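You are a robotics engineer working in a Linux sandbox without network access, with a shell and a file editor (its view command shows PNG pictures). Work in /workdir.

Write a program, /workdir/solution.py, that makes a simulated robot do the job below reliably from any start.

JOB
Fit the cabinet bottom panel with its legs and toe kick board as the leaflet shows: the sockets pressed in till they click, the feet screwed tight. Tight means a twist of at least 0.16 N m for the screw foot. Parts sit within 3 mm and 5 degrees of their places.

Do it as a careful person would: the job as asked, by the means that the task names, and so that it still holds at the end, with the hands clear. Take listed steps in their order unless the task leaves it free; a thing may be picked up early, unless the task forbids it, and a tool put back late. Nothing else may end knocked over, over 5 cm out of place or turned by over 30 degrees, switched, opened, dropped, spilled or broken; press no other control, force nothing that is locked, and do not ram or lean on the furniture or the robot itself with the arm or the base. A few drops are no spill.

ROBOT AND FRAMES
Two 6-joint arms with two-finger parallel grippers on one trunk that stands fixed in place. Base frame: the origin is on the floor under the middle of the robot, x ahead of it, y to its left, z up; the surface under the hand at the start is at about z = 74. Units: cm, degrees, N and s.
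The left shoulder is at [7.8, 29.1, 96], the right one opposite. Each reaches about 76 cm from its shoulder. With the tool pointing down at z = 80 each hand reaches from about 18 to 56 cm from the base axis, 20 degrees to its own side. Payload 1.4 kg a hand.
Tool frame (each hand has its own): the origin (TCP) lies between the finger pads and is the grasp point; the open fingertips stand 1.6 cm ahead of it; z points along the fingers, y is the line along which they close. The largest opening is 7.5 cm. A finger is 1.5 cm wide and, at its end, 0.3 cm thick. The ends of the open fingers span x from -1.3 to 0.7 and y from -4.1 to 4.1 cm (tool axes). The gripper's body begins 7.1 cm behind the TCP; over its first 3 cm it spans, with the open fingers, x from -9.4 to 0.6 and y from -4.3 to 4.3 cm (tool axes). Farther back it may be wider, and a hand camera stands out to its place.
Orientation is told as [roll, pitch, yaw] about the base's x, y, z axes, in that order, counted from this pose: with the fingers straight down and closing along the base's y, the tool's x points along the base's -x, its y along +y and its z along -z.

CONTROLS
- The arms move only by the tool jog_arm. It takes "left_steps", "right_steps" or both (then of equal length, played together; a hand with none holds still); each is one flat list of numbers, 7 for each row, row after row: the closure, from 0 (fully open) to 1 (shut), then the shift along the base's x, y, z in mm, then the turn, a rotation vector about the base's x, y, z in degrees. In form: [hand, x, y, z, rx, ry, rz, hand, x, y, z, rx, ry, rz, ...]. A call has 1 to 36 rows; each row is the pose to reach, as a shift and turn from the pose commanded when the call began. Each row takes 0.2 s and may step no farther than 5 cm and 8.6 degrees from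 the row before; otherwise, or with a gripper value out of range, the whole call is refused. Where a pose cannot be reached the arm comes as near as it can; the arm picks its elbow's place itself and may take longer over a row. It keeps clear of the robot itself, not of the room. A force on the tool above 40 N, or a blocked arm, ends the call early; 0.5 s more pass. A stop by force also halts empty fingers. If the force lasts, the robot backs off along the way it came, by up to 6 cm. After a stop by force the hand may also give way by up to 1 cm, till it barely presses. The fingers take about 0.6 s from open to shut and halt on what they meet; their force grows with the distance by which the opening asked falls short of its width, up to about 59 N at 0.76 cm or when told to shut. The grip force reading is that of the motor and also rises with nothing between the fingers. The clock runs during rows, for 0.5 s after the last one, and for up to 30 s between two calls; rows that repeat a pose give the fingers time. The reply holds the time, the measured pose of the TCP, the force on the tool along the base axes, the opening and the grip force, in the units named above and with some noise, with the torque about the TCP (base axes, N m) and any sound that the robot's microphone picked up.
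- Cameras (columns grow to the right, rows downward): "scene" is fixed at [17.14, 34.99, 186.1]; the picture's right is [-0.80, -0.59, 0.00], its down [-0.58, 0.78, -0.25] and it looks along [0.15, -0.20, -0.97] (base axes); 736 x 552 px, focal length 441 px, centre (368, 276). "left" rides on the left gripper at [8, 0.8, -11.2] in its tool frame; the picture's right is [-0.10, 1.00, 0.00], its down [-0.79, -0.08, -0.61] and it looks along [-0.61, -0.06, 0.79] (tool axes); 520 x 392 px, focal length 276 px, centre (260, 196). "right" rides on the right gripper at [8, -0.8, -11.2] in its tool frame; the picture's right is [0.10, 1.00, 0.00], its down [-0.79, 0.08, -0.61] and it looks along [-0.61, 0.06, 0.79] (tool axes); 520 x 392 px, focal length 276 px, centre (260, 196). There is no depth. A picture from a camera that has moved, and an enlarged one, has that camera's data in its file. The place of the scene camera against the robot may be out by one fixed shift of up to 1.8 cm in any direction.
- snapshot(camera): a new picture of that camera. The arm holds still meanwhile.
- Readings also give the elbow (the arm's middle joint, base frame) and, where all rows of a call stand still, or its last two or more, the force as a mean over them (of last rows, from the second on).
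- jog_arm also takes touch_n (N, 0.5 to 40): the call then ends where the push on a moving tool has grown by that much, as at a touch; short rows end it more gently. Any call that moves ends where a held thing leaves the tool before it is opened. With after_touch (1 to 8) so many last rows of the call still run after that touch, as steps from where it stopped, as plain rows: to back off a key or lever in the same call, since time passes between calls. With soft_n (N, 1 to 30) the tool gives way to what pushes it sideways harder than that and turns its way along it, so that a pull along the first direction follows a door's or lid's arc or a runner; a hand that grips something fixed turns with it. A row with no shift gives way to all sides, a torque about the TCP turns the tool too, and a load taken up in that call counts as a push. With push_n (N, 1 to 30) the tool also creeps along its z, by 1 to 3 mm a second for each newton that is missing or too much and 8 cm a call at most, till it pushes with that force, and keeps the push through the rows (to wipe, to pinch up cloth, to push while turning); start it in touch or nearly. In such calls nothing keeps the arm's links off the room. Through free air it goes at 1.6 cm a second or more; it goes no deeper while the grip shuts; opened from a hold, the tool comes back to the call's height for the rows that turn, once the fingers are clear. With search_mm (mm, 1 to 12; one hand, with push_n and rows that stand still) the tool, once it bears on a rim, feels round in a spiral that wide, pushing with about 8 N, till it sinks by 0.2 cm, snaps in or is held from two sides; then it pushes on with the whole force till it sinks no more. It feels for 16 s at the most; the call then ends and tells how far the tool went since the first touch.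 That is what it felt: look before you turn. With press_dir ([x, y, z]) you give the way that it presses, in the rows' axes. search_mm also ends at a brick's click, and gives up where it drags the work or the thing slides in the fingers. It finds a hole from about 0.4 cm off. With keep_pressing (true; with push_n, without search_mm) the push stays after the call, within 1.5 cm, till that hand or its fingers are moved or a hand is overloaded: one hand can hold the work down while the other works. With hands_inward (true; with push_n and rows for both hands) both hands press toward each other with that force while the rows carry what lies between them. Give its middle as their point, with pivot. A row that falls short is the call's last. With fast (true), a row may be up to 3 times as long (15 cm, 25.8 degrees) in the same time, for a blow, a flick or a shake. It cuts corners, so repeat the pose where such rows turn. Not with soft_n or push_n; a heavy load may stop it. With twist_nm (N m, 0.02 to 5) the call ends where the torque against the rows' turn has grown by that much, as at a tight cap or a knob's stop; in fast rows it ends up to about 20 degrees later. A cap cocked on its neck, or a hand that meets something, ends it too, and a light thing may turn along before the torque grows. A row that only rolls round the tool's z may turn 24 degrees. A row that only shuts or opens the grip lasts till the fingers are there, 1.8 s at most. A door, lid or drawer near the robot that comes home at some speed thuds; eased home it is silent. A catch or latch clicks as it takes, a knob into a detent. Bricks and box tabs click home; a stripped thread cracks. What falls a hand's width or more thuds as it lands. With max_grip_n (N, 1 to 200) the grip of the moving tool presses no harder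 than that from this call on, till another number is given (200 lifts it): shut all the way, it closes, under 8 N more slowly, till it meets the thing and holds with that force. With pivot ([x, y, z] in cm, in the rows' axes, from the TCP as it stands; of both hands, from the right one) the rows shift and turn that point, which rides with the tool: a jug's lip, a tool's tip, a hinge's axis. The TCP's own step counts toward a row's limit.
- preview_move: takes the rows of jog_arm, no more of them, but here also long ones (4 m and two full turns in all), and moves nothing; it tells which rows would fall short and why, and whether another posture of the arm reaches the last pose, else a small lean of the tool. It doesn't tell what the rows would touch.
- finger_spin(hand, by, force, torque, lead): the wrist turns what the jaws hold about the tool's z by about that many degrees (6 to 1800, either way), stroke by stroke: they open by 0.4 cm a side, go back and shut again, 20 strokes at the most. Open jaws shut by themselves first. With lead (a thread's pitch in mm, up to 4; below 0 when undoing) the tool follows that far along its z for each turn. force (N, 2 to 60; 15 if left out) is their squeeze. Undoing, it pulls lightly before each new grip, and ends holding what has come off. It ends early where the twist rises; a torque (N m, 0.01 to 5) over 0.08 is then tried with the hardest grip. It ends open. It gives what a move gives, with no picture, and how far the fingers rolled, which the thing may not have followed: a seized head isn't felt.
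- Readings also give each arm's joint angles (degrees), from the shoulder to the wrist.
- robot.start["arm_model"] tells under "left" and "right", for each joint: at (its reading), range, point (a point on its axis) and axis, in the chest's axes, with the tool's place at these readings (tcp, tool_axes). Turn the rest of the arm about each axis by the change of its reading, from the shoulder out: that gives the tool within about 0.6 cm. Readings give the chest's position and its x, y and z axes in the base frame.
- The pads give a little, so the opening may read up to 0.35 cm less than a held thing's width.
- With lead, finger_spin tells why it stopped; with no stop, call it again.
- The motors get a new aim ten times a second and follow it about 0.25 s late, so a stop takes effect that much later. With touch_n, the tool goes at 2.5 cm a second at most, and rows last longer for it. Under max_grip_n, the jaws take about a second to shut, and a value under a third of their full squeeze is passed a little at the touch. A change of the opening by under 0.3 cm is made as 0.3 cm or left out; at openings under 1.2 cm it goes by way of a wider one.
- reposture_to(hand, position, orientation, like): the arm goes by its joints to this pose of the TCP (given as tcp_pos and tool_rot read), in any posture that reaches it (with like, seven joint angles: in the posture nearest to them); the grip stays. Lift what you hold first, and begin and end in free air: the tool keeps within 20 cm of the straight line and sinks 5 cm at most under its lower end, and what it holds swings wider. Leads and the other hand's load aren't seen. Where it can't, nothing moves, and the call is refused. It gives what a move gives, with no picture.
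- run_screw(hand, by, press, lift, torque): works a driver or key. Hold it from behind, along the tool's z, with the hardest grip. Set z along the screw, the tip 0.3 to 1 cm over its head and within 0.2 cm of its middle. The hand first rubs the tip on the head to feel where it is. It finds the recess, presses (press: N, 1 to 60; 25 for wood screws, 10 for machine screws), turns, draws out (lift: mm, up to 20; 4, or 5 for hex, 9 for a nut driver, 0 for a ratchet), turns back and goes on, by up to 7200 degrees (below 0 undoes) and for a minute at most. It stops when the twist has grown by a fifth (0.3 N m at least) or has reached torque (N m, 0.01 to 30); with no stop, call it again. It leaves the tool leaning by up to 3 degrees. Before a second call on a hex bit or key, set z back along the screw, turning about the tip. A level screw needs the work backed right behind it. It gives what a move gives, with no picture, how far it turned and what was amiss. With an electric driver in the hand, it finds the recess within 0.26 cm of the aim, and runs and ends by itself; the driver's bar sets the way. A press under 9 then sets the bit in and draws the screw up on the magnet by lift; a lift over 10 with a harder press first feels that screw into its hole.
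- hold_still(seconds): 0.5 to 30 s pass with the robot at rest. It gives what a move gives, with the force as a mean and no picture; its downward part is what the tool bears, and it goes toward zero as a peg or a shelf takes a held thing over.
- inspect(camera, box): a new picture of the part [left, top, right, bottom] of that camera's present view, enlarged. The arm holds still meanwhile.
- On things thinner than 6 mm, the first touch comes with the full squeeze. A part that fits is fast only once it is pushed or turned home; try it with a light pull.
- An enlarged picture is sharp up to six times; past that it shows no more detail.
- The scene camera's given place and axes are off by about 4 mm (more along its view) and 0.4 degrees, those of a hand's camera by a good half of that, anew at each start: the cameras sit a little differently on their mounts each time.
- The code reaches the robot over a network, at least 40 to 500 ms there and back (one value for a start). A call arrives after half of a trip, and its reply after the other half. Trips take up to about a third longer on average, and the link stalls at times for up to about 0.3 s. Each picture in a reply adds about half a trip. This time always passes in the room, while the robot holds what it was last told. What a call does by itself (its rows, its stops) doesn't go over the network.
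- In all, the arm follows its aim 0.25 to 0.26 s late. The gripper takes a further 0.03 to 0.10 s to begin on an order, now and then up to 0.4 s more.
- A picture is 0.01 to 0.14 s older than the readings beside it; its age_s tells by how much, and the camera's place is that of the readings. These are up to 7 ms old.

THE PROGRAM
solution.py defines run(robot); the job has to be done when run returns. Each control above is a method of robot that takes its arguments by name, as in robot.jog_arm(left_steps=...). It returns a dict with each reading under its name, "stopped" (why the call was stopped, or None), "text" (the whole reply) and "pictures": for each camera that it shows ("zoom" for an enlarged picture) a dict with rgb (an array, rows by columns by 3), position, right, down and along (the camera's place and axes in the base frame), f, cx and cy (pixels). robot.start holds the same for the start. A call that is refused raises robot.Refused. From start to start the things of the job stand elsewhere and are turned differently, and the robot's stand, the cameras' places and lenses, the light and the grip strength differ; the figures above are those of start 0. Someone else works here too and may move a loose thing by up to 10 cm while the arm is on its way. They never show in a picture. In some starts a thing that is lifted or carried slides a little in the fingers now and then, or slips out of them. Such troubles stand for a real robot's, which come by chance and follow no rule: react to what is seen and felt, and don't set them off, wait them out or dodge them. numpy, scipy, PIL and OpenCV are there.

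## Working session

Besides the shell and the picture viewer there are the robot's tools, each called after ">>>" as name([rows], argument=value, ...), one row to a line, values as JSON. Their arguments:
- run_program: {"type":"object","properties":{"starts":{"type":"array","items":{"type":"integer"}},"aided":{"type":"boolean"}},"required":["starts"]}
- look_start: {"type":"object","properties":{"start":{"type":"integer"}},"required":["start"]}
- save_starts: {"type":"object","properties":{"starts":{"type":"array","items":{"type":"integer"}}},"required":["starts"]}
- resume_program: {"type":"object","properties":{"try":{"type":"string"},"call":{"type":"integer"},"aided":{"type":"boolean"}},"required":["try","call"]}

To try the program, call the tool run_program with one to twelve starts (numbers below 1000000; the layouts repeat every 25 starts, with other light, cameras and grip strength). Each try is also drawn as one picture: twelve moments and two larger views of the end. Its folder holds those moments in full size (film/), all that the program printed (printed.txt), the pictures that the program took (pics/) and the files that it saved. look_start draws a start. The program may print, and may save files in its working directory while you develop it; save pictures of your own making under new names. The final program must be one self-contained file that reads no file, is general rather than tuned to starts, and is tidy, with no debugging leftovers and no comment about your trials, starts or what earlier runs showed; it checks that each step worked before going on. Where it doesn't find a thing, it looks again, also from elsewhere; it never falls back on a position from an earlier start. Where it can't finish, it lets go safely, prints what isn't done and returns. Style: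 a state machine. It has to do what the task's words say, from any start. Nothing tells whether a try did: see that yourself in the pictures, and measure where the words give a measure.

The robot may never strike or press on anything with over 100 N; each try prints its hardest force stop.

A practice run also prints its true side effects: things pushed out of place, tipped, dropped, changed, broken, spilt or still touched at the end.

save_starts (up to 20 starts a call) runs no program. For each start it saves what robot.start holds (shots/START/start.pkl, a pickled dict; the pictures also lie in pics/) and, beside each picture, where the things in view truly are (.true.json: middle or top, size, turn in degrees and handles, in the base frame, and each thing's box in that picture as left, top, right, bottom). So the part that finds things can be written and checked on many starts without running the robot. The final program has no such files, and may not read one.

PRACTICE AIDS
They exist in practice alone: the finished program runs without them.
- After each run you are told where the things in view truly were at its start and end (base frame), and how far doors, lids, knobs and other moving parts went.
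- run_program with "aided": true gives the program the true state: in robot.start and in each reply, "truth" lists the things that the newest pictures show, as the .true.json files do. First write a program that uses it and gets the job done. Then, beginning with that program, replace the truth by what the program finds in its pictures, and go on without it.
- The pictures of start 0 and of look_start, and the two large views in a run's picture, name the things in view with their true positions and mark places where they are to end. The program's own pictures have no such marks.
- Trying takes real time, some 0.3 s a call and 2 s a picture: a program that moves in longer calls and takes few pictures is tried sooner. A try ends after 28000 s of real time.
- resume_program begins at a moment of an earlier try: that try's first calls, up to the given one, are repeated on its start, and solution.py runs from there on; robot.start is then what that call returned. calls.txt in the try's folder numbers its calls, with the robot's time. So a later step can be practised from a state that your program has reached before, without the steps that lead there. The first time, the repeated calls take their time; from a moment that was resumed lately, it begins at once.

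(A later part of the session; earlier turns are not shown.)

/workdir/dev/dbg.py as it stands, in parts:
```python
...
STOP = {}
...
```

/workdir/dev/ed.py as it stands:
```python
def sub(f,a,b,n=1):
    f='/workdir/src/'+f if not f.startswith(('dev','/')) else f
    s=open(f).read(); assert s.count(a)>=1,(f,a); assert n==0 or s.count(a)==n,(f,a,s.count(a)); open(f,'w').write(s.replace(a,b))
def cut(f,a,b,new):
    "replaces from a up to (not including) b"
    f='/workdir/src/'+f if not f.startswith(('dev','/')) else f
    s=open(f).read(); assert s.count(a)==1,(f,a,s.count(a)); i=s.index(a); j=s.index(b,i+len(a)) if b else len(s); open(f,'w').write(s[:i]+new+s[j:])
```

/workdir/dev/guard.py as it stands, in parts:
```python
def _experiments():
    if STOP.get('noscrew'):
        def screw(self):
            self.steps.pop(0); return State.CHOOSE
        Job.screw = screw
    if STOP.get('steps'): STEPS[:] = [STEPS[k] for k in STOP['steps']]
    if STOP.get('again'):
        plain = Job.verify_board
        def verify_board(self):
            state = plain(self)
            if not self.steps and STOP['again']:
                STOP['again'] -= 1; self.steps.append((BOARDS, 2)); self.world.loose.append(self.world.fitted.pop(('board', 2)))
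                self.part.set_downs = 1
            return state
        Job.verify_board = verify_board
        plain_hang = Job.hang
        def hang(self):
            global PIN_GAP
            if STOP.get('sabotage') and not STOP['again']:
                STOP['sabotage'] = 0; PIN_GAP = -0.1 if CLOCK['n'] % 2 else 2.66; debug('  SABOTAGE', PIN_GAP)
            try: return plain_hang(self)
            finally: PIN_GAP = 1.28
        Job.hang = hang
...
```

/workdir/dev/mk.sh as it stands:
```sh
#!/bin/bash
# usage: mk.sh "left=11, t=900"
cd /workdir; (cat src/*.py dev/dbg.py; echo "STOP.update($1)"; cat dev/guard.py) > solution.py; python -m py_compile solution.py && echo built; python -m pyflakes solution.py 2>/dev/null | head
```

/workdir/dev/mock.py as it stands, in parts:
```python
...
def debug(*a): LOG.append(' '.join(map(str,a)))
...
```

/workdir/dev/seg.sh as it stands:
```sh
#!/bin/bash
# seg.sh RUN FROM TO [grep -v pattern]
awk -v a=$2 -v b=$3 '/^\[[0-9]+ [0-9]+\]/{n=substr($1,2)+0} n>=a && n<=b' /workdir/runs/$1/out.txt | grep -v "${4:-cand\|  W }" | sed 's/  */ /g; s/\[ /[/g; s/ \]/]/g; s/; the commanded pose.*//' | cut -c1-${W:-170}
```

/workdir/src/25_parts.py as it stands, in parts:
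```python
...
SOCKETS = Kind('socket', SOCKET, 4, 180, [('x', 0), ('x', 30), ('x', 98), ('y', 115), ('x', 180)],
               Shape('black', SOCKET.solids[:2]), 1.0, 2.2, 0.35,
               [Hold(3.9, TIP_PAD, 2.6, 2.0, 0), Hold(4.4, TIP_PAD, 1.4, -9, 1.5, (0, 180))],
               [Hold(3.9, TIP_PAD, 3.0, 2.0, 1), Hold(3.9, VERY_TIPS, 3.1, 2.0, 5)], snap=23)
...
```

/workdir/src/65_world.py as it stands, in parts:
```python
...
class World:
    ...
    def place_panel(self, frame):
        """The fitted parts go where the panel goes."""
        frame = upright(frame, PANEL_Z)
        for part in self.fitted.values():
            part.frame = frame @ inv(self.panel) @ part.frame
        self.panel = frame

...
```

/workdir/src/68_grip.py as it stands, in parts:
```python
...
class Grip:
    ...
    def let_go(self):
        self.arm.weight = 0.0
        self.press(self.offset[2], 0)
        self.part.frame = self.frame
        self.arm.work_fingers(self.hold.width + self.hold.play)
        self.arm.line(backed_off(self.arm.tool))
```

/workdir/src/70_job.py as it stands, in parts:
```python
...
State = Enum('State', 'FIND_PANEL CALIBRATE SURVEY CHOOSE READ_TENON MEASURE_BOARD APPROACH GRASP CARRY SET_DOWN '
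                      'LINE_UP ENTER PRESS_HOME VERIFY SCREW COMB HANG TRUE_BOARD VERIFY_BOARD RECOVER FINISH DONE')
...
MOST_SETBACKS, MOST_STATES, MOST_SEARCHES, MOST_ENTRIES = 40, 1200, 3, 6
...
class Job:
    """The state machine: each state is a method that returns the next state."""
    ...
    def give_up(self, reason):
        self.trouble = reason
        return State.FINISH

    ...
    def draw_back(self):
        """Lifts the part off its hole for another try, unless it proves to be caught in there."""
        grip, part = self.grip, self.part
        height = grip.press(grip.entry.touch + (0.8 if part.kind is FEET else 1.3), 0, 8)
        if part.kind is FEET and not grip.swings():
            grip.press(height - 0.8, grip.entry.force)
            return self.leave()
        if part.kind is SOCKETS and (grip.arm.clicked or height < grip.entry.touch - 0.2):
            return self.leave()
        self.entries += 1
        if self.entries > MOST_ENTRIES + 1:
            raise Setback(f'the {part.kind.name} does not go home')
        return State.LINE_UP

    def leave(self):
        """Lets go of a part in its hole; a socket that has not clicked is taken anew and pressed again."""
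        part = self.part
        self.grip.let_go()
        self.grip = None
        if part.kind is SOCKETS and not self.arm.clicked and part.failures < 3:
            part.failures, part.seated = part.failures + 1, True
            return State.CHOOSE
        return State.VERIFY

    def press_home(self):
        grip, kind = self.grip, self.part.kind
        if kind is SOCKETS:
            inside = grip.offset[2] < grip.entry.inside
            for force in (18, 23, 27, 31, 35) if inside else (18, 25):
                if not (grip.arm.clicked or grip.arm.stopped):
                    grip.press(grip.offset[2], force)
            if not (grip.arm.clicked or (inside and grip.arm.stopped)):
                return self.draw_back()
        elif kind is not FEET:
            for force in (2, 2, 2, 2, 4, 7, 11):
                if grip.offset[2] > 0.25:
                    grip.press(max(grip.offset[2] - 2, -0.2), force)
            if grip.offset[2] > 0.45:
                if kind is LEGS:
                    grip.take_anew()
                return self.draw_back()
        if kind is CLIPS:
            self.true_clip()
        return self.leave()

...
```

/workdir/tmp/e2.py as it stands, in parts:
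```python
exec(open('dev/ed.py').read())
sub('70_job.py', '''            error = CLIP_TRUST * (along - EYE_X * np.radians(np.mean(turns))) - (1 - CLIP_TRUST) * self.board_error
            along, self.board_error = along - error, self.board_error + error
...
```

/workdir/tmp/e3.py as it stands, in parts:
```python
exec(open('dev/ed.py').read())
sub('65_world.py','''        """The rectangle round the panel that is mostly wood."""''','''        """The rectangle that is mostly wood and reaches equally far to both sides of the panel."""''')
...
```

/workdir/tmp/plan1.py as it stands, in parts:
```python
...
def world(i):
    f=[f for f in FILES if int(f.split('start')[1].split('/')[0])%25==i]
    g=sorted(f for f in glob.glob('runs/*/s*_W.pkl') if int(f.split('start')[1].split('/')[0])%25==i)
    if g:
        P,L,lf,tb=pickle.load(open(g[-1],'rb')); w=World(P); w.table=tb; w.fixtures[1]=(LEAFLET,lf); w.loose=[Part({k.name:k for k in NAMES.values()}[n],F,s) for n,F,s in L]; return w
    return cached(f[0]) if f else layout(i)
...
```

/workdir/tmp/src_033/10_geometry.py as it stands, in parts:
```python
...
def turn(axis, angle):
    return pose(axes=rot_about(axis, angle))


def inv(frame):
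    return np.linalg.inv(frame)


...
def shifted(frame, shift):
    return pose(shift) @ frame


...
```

```bash
cd /workdir && W=200 dev/seg.sh 038_start152 60 140 "inhand\|dips\|== \|  W \|cand" | tail -32
```

```text
[69 152] move socket [52.06 39.48 76.61] lean 0 True left (3.9, (-0.15, 0.9), 2.6, 2.0) tilt 30 cost 5.4 True [56.94 -0.23 74.8]
[70 156] raw 8 [-65.23 189.42 -3.07 -1.02 -13.77 18.64] pos [48.75 39.5 85.26] [3.4 -32.7 0.7] F [2.3 0.1 0.] T [-0.01 0.01 -0.03] J [-12.7 23.3 0. 109.9 14. 86.9 -10.1]
[71 156] seen [0.12 0.09 -0.04 0.24 -0.15 0.15] 0.99 1.00 0.93 
[72 159] raw 6 [32.38 0.84 -63.35 0.26 -0.21 0.27] pos [51.79 39.73 79.18] [3.3 -32.9 0.7] F [-3.4 -0.8 2.4] T [-0.05 0.1 -0.02] J [-12.1 36.1 0. 105.9 5. 87.1 -9.6]
[73 161] raw 2 [0. 0. 0. 0. 0. 0.] pos [52.03 39.66 79.29] [3.8 -33.4 0.7] F [-0.3 1.2 1.5] T [-0.01 0.07 -0.03] J [-11.8 36.1 0. 105.9 4.4 87.7 -9.2]
[73 161] grasp [-0.06 -0.02 0.12 -0.29 0.2 -0.16] 3.78 [0.18 -0.08 0.21 0.18 -0.28 0.09]
[74 163] raw 3 [0.78 1.83 31.96 0.01 -0.4 -0.1] pos [51.82 39.75 81.69] [3.6 -32.6 0.9] F [0.2 -1. -1.6] T [0.01 -0.03 0.] J [-12. 33.1 0. 104. 10.2 87.7 -9.3]
[74 163] lifted [-0.04 0.01 -0.2 -0.01 0.53 0.18] F -1.2
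[76 168] raw 16 [41.66 -412.98 15.53 -3.69 -0.24 -3.97] pos [56.12 -1.45 83.81] [-0.8 -33.3 -1.1] F [0.8 -0.2 0.3] T [-0.04 0.05 0.02] J [34.9 63.6 0. 42.7 44.6 107.1 29.1]
[76 168] arrived [-0.03 -0.04 0.02 -0.14 0.39 -0.18] [34.86 63.61 42.74 44.6 107.06 29.06]
[77 168] panel [0.05 -0.16 -0.06 0.06 0.03 0.14] 1.00 0.22 0.46 
[77 168] off [-0.16 0.1 2.77 -0.18 0.55 -0.46] 
[78 170] raw 3 [0.89 -1.97 -27.64 0.01 -0.15 0.28] pos [56.33 -1.6 81.13] [-0.7 -33.8 -0.8] F [1.3 -2. -0.2] T [0. 0.01 -0.02] J [35. 65.2 0. 45.8 39.6 107.6 29.3]
[79 170] panel [-0.12 -0.07 -0.05 0.2 0.06 0.02] 0.89 0.14 0.44 
[79 170] off [0.17 0.06 0.1 -0.13 -0.07 -0.34] 
[80 178] raw 32 [-12.05 5.16 -23.75 1.57 3.19 -0.05] pos [56.19 -1.69 80.2] [-0.1 -33.7 -1.1] F [2.9 -0.7 3.] T [0.08 0.01 0.] J [35.3 66.1 0. 46.2 38.7 108.1 29.4]
[80 178] work -> [0.07 -0.01 0.73 0.34 -0.07 -0.33] F 1.2 3.78
[81 180] raw 4 [-33.87 18.66 -51.56 4.24 8.59 -0.52] pos [55.98 -1.74 79.49] [-0.5 -32.9 -1.] F [-1.6 1.2 10.5] T [0.02 -0.01 -0.08] J [35.2 66.6 0. 46.7 38.3 107.3 29.6]
[81 180] press 0.43 11 -> [-0.07 -0.17 0.26 -0.21 0.42 -0.39] F 9.4 3.78
[81 180] ENTRY socket 0 0.26 IN False
[81 180] firm 18 0.21 [0.21 -0.06 -1.] -0.6
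[82 182] raw 4 [-2.83 4.29 -26.63 0.24 0.67 0.73] pos [56.06 -1.73 78.88] [-0.8 -33.2 -0.8] F [-1.1 -0.3 15.2] T [0.25 0.31 0.01] J [35.2 66.7 0. 47.9 36.5 107.3 29.6]
[82 182] reply jog_arm {'heard': 'snap'}
[82 182] press 0.26 18 -> [0.05 -0.18 -0.24 -0.49 0.05 -0.38] F 16.5 3.78
[83 184] raw 4 [47.66 -30.39 84.48 -5.84 -12.15 0.03] pos [56.17 -1.81 79.43] [-0.2 -33.3 -1.1] F [-7. 5.7 -1.4] T [0.11 -0.08 -0.09] J [35.3 67.2 0. 45.8 38.5 107.9 29.6]
[83 184] press -0.24 0 -> [-0.02 -0.1 -0.08 0.31 0.42 -0.37] F 0.0 3.78
[84 185] raw 2 [0. 0. 0. 0. 0. 0.] pos [56.2 -1.81 79.28] [-0.3 -33.5 -0.9] F [0.5 0.5 -0.4] T [0.03 0.03 -0.04] J [35.3 67.1 0. 46.3 37.8 107.9 29.7]
[85 187] raw 5 [-31.75 -0.26 62.08 0.28 0.36 -0.18] pos [53.11 -1.83 85.04] [-0.2 -33.2 -1.1] F [1.7 -1.4 0.] T [-0.04 0. -0.02] J [37.2 55.8 0. 54.7 41.6 108.7 31.4]
[86 187] panel [-0.07 -0.04 -0.07 0.11 0.03 -0.3] 1.00 0.16 0.46 
[86 187] verify 0.92 1.00 [56.78 -0.51 76.65] 
[86 187] cpu 2
```

```bash
cd /workdir && python - <<'E'
exec(open('dev/ed.py').read())
cut('70_job.py',"        if part.kind is SOCKETS and (grip.arm.clicked or height","        self.entries += 1",'''        if part.kind is SOCKETS and (grip.arm.clicked or height < grip.entry.touch - 0.2):
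            return self.leave(pressed=grip.arm.clicked or part.failures > 1)
''')
cut('70_job.py',"    def leave(self):","    def press_home",'''    def leave(self, pressed=True):
        """Lets go of a part in its hole; one that is not pressed home yet is taken anew."""
        part = self.part
        self.grip.let_go()
        self.grip = None
        if pressed:
            return State.VERIFY
        part.failures, part.seated = part.failures + 1, True
        return State.CHOOSE if part.failures < MOST_ENTRIES else self.give_up(f'the {part.kind.name} does not click')

''')
sub('70_job.py',"""            if not (grip.arm.clicked or (inside and grip.arm.stopped)):
                return self.draw_back()
""","""            if not grip.arm.clicked:
                return self.leave(pressed=False) if inside and grip.arm.stopped else self.draw_back()
""")
E
ls runs/033_start162/s0*J.pkl runs/033_start45/s0*J.pkl | head -40 | tr '\n' ' ' | sed 's/runs.033_start//g'; sh dev/mk.sh "t=330, left=11, resume='/workdir/runs/033_start162/s0111_J.pkl'"
```

```text
162/s0048_J.pkl 162/s0066_J.pkl 162/s0076_J.pkl 162/s0093_J.pkl 162/s0111_J.pkl 162/s0178_J.pkl 162/s0196_J.pkl 162/s0210_J.pkl 162/s0213_J.pkl 162/s0229_J.pkl 162/s0233_J.pkl 162/s0252_J.pkl 162/s0255_J.pkl 162/s0273_J.pkl 162/s0284_J.pkl 162/s0286_J.pkl 162/s0299_J.pkl 162/s0313_J.pkl 162/s0328_J.pkl 162/s0332_J.pkl 162/s0348_J.pkl 162/s0368_J.pkl 162/s0403_J.pkl 162/s0422_J.pkl 162/s0499_J.pkl 162/s0518_J.pkl 162/s0599_J.pkl 162/s0618_J.pkl 162/s0696_J.pkl 162/s0716_J.pkl 162/s0790_J.pkl 162/s0806_J.pkl 162/s0866_J.pkl 45/s0048_J.pkl 45/s0065_J.pkl 45/s0082_J.pkl 45/s0100_J.pkl 45/s0167_J.pkl 45/s0192_J.pkl 45/s0196_J.pkl built
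```

>>> resume_program(try="033_start162", call=111)

```text
start 162: the program ran to its end; ended at 237 s after 32 calls; force stops 0; side effects: none; picture: runs/039_start162/film.png
truly, at the start (base frame, cm): plinth leg middle [37.7, -30.7, 77.8], turned 177.0 degrees; plinth leg middle [61.1, 9.4, 77.8], turned -14.0 degrees; plinth leg middle [62.6, 3.9, 77.8], turned 18.0 degrees; plinth leg middle [44.5, -15.8, 75.5], turned 106.0 degrees; kick clip middle [37.2, 59.7, 74.8], turned -173.0 degrees; kick clip middle [61.6, 29.7, 74.8], turned 116.0 degrees; toe kick board middle [45.0, -20.5, 79.4], turned 0.0 degrees; leg socket middle [47.0, 51.3, 76.6], turned -90.0 degrees; screw foot middle [28.8, 0.4, 75.6], turned 20.0 degrees; leg socket middle [66.0, 58.3, 75.8], turned 131.0 degrees; screw foot middle [33.3, -10.2, 75.8], turned -90.0 degrees; leg socket middle [38.8, 42.8, 75.8], turned 6.0 degrees; screw foot middle [41.1, -2.2, 75.8], turned -90.0 degrees; leg socket middle [55.0, 42.7, 76.6], turned -90.0 degrees; screw foot middle [64.2, -11.6, 75.6], turned -62.0 degrees; board holder middle [45.0, -21.5, 75.2], turned -180.0 degrees
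truly, at the end (base frame, cm): plinth leg middle [37.7, -30.7, 77.8], turned 177.0 degrees; plinth leg middle [61.1, 9.4, 77.8], turned -14.0 degrees; plinth leg middle [62.6, 3.9, 77.8], turned 18.0 degrees; plinth leg middle [44.5, -15.8, 75.5], turned 106.0 degrees; kick clip middle [37.2, 59.7, 74.8], turned -173.0 degrees; kick clip middle [61.6, 29.7, 74.8], turned 116.0 degrees; toe kick board middle [45.0, -20.5, 79.4], turned 0.0 degrees; leg socket middle [51.8, 30.5, 76.6], turned -90.0 degrees; screw foot middle [28.8, 0.4, 75.6], turned 20.0 degrees; leg socket middle [40.0, 9.5, 76.6], turned 90.0 degrees; screw foot middle [33.3, -10.2, 75.8], turned -90.0 degrees; leg socket middle [40.0, 30.5, 76.6], turned -90.0 degrees; screw foot middle [41.1, -2.2, 75.8], turned -90.0 degrees; leg socket middle [51.8, 9.5, 76.6], turned -90.0 degrees; screw foot middle [64.2, -11.6, 75.6], turned -62.0 degrees; cabinet bottom panel middle [44.7, 20.0, 74.9], turned -90.0 degrees
stopped early
```

```bash
cd /workdir && W=200 dev/seg.sh 039_start162 60 240 "inhand\|dips\|== \|  W \|cand" | tail -42; ls runs/033_start45/s0*J.pkl | head -5;  sh dev/mk.sh "t=330, left=11, resume='/workdir/runs/033_start45/s0100_J.pkl'"
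```

```text
[112 191] move socket [65.98 58.7 75.65] lean 0 False left (3.9, (-0.15, 0.9), 2.6, 2.0) tilt 52 cost 6.9 False [41.96 17.79 75.7]
[114 195] seen [0.06 0.06 0.06 0.03 0.13 0.87] 0.83 1.00 0.72 
[116 199] grasp [0. -0.04 0.23 0.13 -0.04 -0.09] 3.82 [0.15 0. 0.23 0.29 -0.36 -0.06]
[117 200] lifted [-0.07 -0.14 -0.34 -0.1 0.3 -0.1] F 0.0
[119 204] arrived [0.04 -0.05 0. -0.06 -0.07 -0.27] [9.8 12.03 141.79 -18.57 63.37 -27.22]
[122 208] press -0.10 2 -> [-0.27 0.05 -0.22 0.17 0.47 0.07] F 2.1 3.82
[123 209] press -0.22 0 -> [-0.21 -0.02 -0.22 0.03 -0.04 -0.05] F -0.0 3.82
[126 212] put 0.70 [41.96 17.79 77.55] 
[126 212] move socket [41.96 17.79 77.55] lean 0 False left (3.9, (-0.15, 0.9), 2.6, 2.0) tilt 15 cost 0.2 True [40.18 9.79 74.8]
[128 215] seen [-0.24 -0.37 -0.12 -0.05 0.14 -0.48] 0.95 1.00 0.86 
[130 218] grasp [-0.01 -0.07 0.13 -0.25 -0.2 0.27] 3.82 [-0.01 -0.05 0.06 0.11 -0.01 0.19]
[131 220] lifted [0.08 -0.02 -0.02 -0.02 0.03 0.26] F -0.3
[133 221] arrived [0. -0.11 0.13 0.04 0.05 -0.02] [30.63 32.86 97.11 39.94 83.66 -32.3]
[134 221] panel [-0.04 -0.17 -0.06 -0.04 0.08 -0.09] 1.00 0.19 0.45 
[134 221] off [0.07 0.04 2.88 -0.07 -0.09 0.12] 
[136 223] panel [0.07 0.04 -0.1 -0.11 0.17 -0.03] 0.97 0.12 0.40 
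[136 223] off [-0.01 -0.07 0.11 -0.18 -0.28 0.24] 
[137 229] work -> [0.06 -0.06 0.81 0.2 -0.45 0.02] F 2.2 3.82
[138 231] press 0.51 11 -> [0.1 -0.02 0.49 0.03 -0.41 0.17] F 11.2 3.82
[138 231] ENTRY socket 0 0.49 IN False
[138 231] firm 18 0 [0. 0. -1.] -4.5
[139 232] reply jog_arm {'heard': 'snap'}
[139 232] press 0.49 18 -> [0.05 -0.04 0.02 0.1 -0.11 0.22] F 15.6 3.82
[140 234] press 0.02 0 -> [0.04 -0.18 -0.03 -0.04 0.12 0.07] F -0.0 3.82
[143 236] panel [-0.05 0.07 -0.07 -0.11 0.05 0.19] 1.00 0.16 0.53 
[143 236] verify 0.86 1.00 [40.17 9.72 76.65] 
[143 236] cpu 3
runs/033_start45/s0048_J.pkl
runs/033_start45/s0065_J.pkl
runs/033_start45/s0082_J.pkl
runs/033_start45/s0100_J.pkl
runs/033_start45/s0167_J.pkl
built
```

```bash
cd /workdir && python - <<'E'
exec(open('dev/ed.py').read())
sub('dev/guard.py',"    if STOP.get('steps'):","""    if STOP.get('naive'):
        global overrun
        wise = overrun; plain_leave = Job.leave
        overrun = lambda *a: -1 if STOP['naive'] else wise(*a)
        def leave(self, pressed=True):
            STOP['naive'] = 0; return plain_leave(self, pressed)
        Job.leave = leave
    if STOP.get('nudge'):
        plain_approach = Job.approach
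        def approach(self):
            if STOP['nudge']:
                x, y, a = STOP['nudge'].pop(0); old = self.world.panel
                self.world.place_panel(shifted(old, [x, y, 0]) @ turn('z', a)); debug('  NUDGE', x, y, a)
                if self.move.final: self.move = self.move._replace(target=self.world.panel @ inv(old) @ self.move.target)
            return plain_approach(self)
        Job.approach = approach
    if STOP.get('steps'):""")
E
sh dev/mk.sh "t=420, left=9, naive=1, nudge=[(0,0,0),(0,0,0),(4,-5,6),(0,0,0),(-3,6,-8)], resume='/workdir/runs/033_start49/s0103_J.pkl'"
```

```text
built
```

>>> resume_program(try="033_start49", call=103)

```text
start 49: the program ran to its end; ended at 422 s after 123 calls; force stops 0; side effects: lg leg2 is still touched; picture: runs/040_start49/film.png
truly, at the start (base frame, cm): plinth leg middle [61.3, -4.4, 77.8], turned -10.0 degrees; plinth leg middle [25.4, 11.5, 77.8], turned 71.0 degrees; plinth leg middle [57.2, 19.1, 77.8], turned -4.0 degrees; plinth leg middle [62.5, -10.7, 77.8], turned -140.0 degrees; kick clip middle [33.2, 62.6, 74.8], turned -113.0 degrees; kick clip middle [26.0, 41.1, 74.8], turned 38.0 degrees; toe kick board middle [37.2, -19.9, 79.4], turned 1.0 degrees; leg socket middle [33.9, 47.4, 75.8], turned 178.0 degrees; screw foot middle [60.7, 9.9, 75.6], turned -124.0 degrees; leg socket middle [55.8, 29.0, 75.8], turned 76.0 degrees; screw foot middle [24.5, -11.5, 75.7], turned 130.0 degrees; leg socket middle [42.6, 63.1, 75.8], turned -72.0 degrees; screw foot middle [46.7, -30.2, 75.6], turned -160.0 degrees; leg socket middle [62.3, 47.4, 75.8], turned -37.0 degrees; screw foot middle [36.1, -10.2, 75.8], turned -90.0 degrees; board holder middle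 [37.2, -20.9, 75.2], turned -179.0 degrees
truly, at the end (base frame, cm): plinth leg middle [61.3, -4.4, 77.8], turned -10.0 degrees; plinth leg middle [48.7, 26.2, 83.2], turned 96.0 degrees; plinth leg middle [57.2, 19.1, 77.8], turned -4.0 degrees; plinth leg middle [62.5, -10.7, 77.8], turned -140.0 degrees; kick clip middle [26.0, 41.1, 74.8], turned 38.0 degrees; toe kick board middle [37.2, -19.9, 79.4], turned 1.0 degrees; leg socket middle [35.2, 30.6, 76.6], turned -90.0 degrees; screw foot middle [60.7, 9.9, 75.6], turned -124.0 degrees; leg socket middle [47.0, 30.5, 76.6], turned 90.0 degrees; screw foot middle [24.5, -11.5, 75.7], turned 130.0 degrees; leg socket middle [46.9, 9.5, 76.6], turned -90.0 degrees; screw foot middle [46.7, -30.2, 75.6], turned -160.0 degrees; leg socket middle [35.1, 9.6, 76.6], turned -90.0 degrees; screw foot middle [36.1, -10.2, 75.8], turned -90.0 degrees; cabinet bottom panel middle [39.9, 20.0, 74.9], turned -90.0 degrees; socket holder middle [46.0, 47.0, 74.9], turned -90.0 degrees
stopped early
```

```bash
cd /workdir && W=260 dev/seg.sh 040_start49 60 240 "inhand\|dips\|== \|  W \|cand" | tail -82
```

```text
[185 341] panel [-4. 5.12 0.18 0.19 -0.24 -5.76] 0.29 0.28 0.64 
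[185 341] panel [-3.93 -5.48 0.06 -0.01 0.04 -6.54] 0.09 0.45 0.38 WIDE
[186 341] panel [0.58 -0.05 0.04 0.03 0.02 -0.44] 0.02 0.60 0.32 
[187 341] panel [-3.96 5.03 -0.04 -0.17 -0.06 -6.03] 0.59 0.86 0.71 WIDE
[187 341] panel [-3.96 5.03 -0.02 -0.2 -0.08 -6.04] 0.59 0.86 0.71 
[187 341] panel [-3.96 5.03 -0.03 -0.16 -0.07 -6.03] 0.59 0.86 0.71 WIDE
[187 341] mouth [0. 0. 0.] [0. 0. 0. 0. 0. 0.] 0.00 0.74 0.00
[187 341] off [0.02 0.1 0.14 0.58 -0.24 0.03] 
[188 352] work -> [-0.87 0.12 0.78 0.69 2.56 -0.05] F 0.4 2.83
[189 353] press 0.60 5 -> [-2.28 0.28 -0.84 0.46 3.1 0.08] F -0.0 2.83
[189 353] ENTRY leg 2 -0.84 OUT False
[190 356] press 2.90 0 -> [-2.54 0.33 2.51 0.01 0.8 -0.02] F -1.2 2.83
[191 356] panel [0.17 -0.18 0.03 -0.01 -0. -0.05] 0.00 0.44 0.00 
[192 356] panel [-3.96 5.03 -0.04 -0.16 -0.08 -6.03] 0.63 0.77 0.71 WIDE
[192 356] panel [-3.99 5. 0.09 -0.14 -0.29 -5.92] 0.34 0.39 0.63 
[192 356] panel [-4.35 -5.82 -0.34 -0.28 -0.19 -4.5] 0.14 0.46 0.41 WIDE
[193 356] panel [0.55 0.08 0.07 0.03 0.02 -0.46] 0.02 0.60 0.32 
[194 356] panel [-3.96 5.03 -0.03 -0.17 -0.07 -6.03] 0.63 0.77 0.71 WIDE
[194 356] panel [-3.96 5.03 -0.02 -0.2 -0.09 -6.04] 0.64 0.77 0.71 
[194 356] panel [-3.96 5.03 -0.03 -0.16 -0.08 -6.03] 0.64 0.77 0.71 WIDE
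[194 356] mouth [-0.09 0.07 0.] [-0.09 0.07 -0. -0.01 -0. 0.] 0.00 0.69 0.00
[194 356] off [-2.43 0.12 0.32 -0.54 0.77 -0.02] 
[196 364] arrived [-0.06 -0.04 -0.02 -0.22 -0.26 -0.07] [7.17 37.64 80.92 53.7 83.13 -59.78]
[197 364] panel [0.1 -0.01 0. -0.01 -0.01 0.06] 0.00 0.38 0.00 
[198 364] panel [-3.96 5.03 -0.03 -0.16 -0.07 -6.03] 0.59 0.86 0.70 WIDE
[198 364] panel [-3.93 5.04 0.05 -0.03 -0.25 -5.89] 0.34 0.32 0.66 
[198 364] panel [-4.04 -5.94 -0.13 -0.14 -0.07 -4.46] 0.12 0.54 0.41 WIDE
[199 364] panel [0.55 -0.13 0. 0.01 0.01 -0.54] 0.02 0.61 0.31 
[200 364] panel [-3.96 5.03 -0.04 -0.16 -0.07 -6.03] 0.59 0.86 0.70 WIDE
[200 364] panel [-3.96 5.03 -0.03 -0.2 -0.08 -6.04] 0.59 0.86 0.70 
[200 364] panel [-3.96 5.03 -0.04 -0.17 -0.07 -6.03] 0.59 0.86 0.70 WIDE
[200 364] mouth [0. 0. 0.] [0. 0. 0. 0. 0. 0.] 0.00 0.80 0.00
[200 364] off [-0.11 -0.03 2.56 -0.51 -0.27 -0.07] 
[202 371] panel [0.4 -0.16 0.03 -0.06 0. 0.19] 0.01 0.38 0.39 
[203 371] panel [-3.96 5.03 -0.04 -0.17 -0.07 -6.03] 0.59 0.86 0.71 WIDE
[203 371] panel [-3.98 5.12 0.19 0.16 -0.22 -5.69] 0.30 0.29 0.63 
[203 371] panel [-4.14 -5.83 -0.09 -0.04 -0.05 -5.5] 0.08 0.47 0.38 WIDE
[204 371] panel [0.56 0.13 0.06 0.03 0.01 -0.6] 0.02 0.60 0.32 
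[205 371] panel [-3.96 5.03 -0.04 -0.16 -0.07 -6.03] 0.59 0.86 0.71 WIDE
[205 371] panel [-3.96 5.03 -0.02 -0.2 -0.08 -6.04] 0.59 0.86 0.70 
[205 371] panel [-3.96 5.03 -0.03 -0.17 -0.07 -6.03] 0.59 0.86 0.71 WIDE
[205 371] mouth [0. 0. 0.] [0. 0. 0. 0. 0. 0.] 0.00 0.74 0.00
[205 371] off [0.03 0.1 0.16 0.35 -0.39 -0.06] 
[207 386] work -> [-0.69 0.13 0.86 0. 1.25 0.3] F -0.0 2.83
[208 388] press 0.60 5 -> [-2.2 0.33 -0.84 0.29 2.86 0.18] F -0.0 2.83
[208 388] ENTRY leg 3 -0.84 OUT False
[209 390] press 2.90 0 -> [-2.27 0.32 2.66 -0.05 0.6 0.19] F -1.3 2.83
[210 390] panel [0.44 -0.22 0.11 -0.12 -0.01 -0.17] 0.02 0.44 0.32 
[211 390] panel [-3.96 5.03 -0.04 -0.16 -0.07 -6.03] 0.64 0.77 0.71 WIDE
[211 390] panel [-4.04 4.93 0.1 -0.16 -0.25 -6.] 0.32 0.39 0.63 
[211 390] panel [-4.49 -5.51 -0.42 -0.31 -0.16 -5.47] 0.19 0.47 0.42 WIDE
[212 390] panel [0.57 -0.04 0.03 0.02 0.01 -0.53] 0.02 0.60 0.32 
[213 390] panel [-3.96 5.03 -0.04 -0.16 -0.07 -6.03] 0.63 0.77 0.71 WIDE
[213 390] panel [-3.96 5.03 -0.03 -0.2 -0.08 -6.04] 0.63 0.77 0.71 
[213 390] panel [-3.96 5.03 -0.04 -0.16 -0.07 -6.03] 0.63 0.77 0.71 WIDE
[213 390] mouth [0. 0. 0.] [0. 0. 0. 0. 0. 0.] 0.00 0.68 0.00
[213 390] off [-2.25 0.16 0.4 -0.84 0.58 0.19] 
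[215 399] arrived [0.09 0.11 0.08 -0.03 -0.04 0.08] [7.09 38.42 79.37 54.83 83.39 -59.73]
[216 399] panel [0.11 0.05 0.04 -0.04 -0. 0.13] 0.00 0.38 0.00 
[217 399] panel [-3.96 5.03 -0.04 -0.17 -0.07 -6.03] 0.59 0.86 0.70 WIDE
[217 399] panel [-3.94 4.96 0.07 -0.02 -0.23 -5.99] 0.32 0.33 0.66 
[217 399] panel [-3.97 -5.74 0.01 -0.09 -0. -6.08] 0.13 0.52 0.42 WIDE
[218 399] panel [0.56 0.08 0.06 0.03 0.02 -0.56] 0.02 0.61 0.32 
[219 399] panel [-3.96 5.03 -0.04 -0.16 -0.07 -6.03] 0.59 0.86 0.70 WIDE
[219 399] panel [-3.96 5.03 -0.03 -0.2 -0.08 -6.04] 0.59 0.86 0.70 
[219 399] panel [-3.96 5.03 -0.04 -0.16 -0.07 -6.04] 0.59 0.86 0.70 WIDE
[219 399] mouth [0. 0. 0.] [0. 0. 0. 0. 0. 0.] 0.00 0.83 0.00
[219 399] off [0.08 0.04 2.69 -0.24 0.04 0.08] 
[221 406] panel [0.52 -0.21 0.01 -0.07 -0.01 0.14] 0.03 0.38 0.39 
[222 406] panel [-3.96 5.03 -0.03 -0.17 -0.07 -6.03] 0.59 0.87 0.70 WIDE
[222 406] panel [-3.98 5.1 0.19 0.2 -0.23 -5.77] 0.30 0.29 0.63 
[222 406] panel [-4.19 -5.87 -0.11 -0. -0.06 -4.72] 0.10 0.47 0.38 WIDE
[223 406] panel [0.57 0.03 0.06 0.03 0.01 -0.39] 0.02 0.60 0.32 
[224 406] panel [-3.96 5.03 -0.04 -0.17 -0.07 -6.03] 0.59 0.87 0.70 WIDE
[224 406] panel [-3.96 5.03 -0.03 -0.2 -0.08 -6.04] 0.59 0.87 0.70 
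[224 406] panel [-3.96 5.03 -0.04 -0.17 -0.07 -6.03] 0.59 0.87 0.71 WIDE
[224 406] mouth [0. 0. 0.] [0. 0. 0. 0. 0. 0.] 0.00 0.72 0.00
[224 406] off [0.17 0.09 0.13 0.27 0.02 0.1] 
[225 419] work -> [-1.02 0.03 0.36 -0.7 1.22 -0.17] F 0.0 2.83
[225 419] ENTRY leg 4 0.36 OUT False
[226 422] press 2.90 0 -> [-1.07 -0.04 2.64 -0.11 0.18 -0.02] F -0.0 2.83
[226 422] cpu 61
```

```bash
cd /workdir; wc -l src/*.py dev/*; cat dev/mk.sh; cat dev/ed.py
```

```text
    18 src/00_head.py
    76 src/10_geometry.py
    94 src/20_shapes.py
    78 src/25_parts.py
   184 src/30_vision.py
   270 src/40_arm.py
   263 src/50_plan.py
   145 src/60_survey.py
   291 src/65_world.py
   213 src/68_grip.py
   770 src/70_job.py
   112 dev/base0.py
     3 dev/bseg.sh
    60 dev/cal1.py
    31 dev/cal2.py
     7 dev/data.py
   109 dev/dbg.py
    42 dev/dims.py
    15 dev/dims2.py
    29 dev/dims3.py
    24 dev/e1.py
    30 dev/e2.py
    33 dev/e3.py
    18 dev/e4.py
    16 dev/e5.py
     7 dev/ed.py
    21 dev/exp_land.py
    15 dev/fing.py
    11 dev/fr.py
    10 dev/fr2.py
    49 dev/guard.py
    20 dev/kin0.py
    27 dev/lib.py
    28 dev/log.py
    26 dev/m_panel.py
     3 dev/mk.sh
    75 dev/mock.py
     3 dev/seg.sh
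     9 dev/t1.py
    10 dev/t_ik.py
    85 dev/x0.py
    39 dev/x1.py
    19 dev/x2.py
    31 dev/x3.py
    11 dev/x4.py
    35 dev/x5.py
  3465 total
#!/bin/bash
# usage: mk.sh "left=11, t=900"
cd /workdir; (cat src/*.py dev/dbg.py; echo "STOP.update($1)"; cat dev/guard.py) > solution.py; python -m py_compile solution.py && echo built; python -m pyflakes solution.py 2>/dev/null | head
def sub(f,a,b,n=1):
    f='/workdir/src/'+f if not f.startswith(('dev','/')) else f
    s=open(f).read(); assert s.count(a)>=1,(f,a); assert n==0 or s.count(a)==n,(f,a,s.count(a)); open(f,'w').write(s.replace(a,b))
def cut(f,a,b,new):
    "replaces from a up to (not including) b"
    f='/workdir/src/'+f if not f.startswith(('dev','/')) else f
    s=open(f).read(); assert s.count(a)==1,(f,a,s.count(a)); i=s.index(a); j=s.index(b,i+len(a)) if b else len(s); open(f,'w').write(s[:i]+new+s[j:])
```

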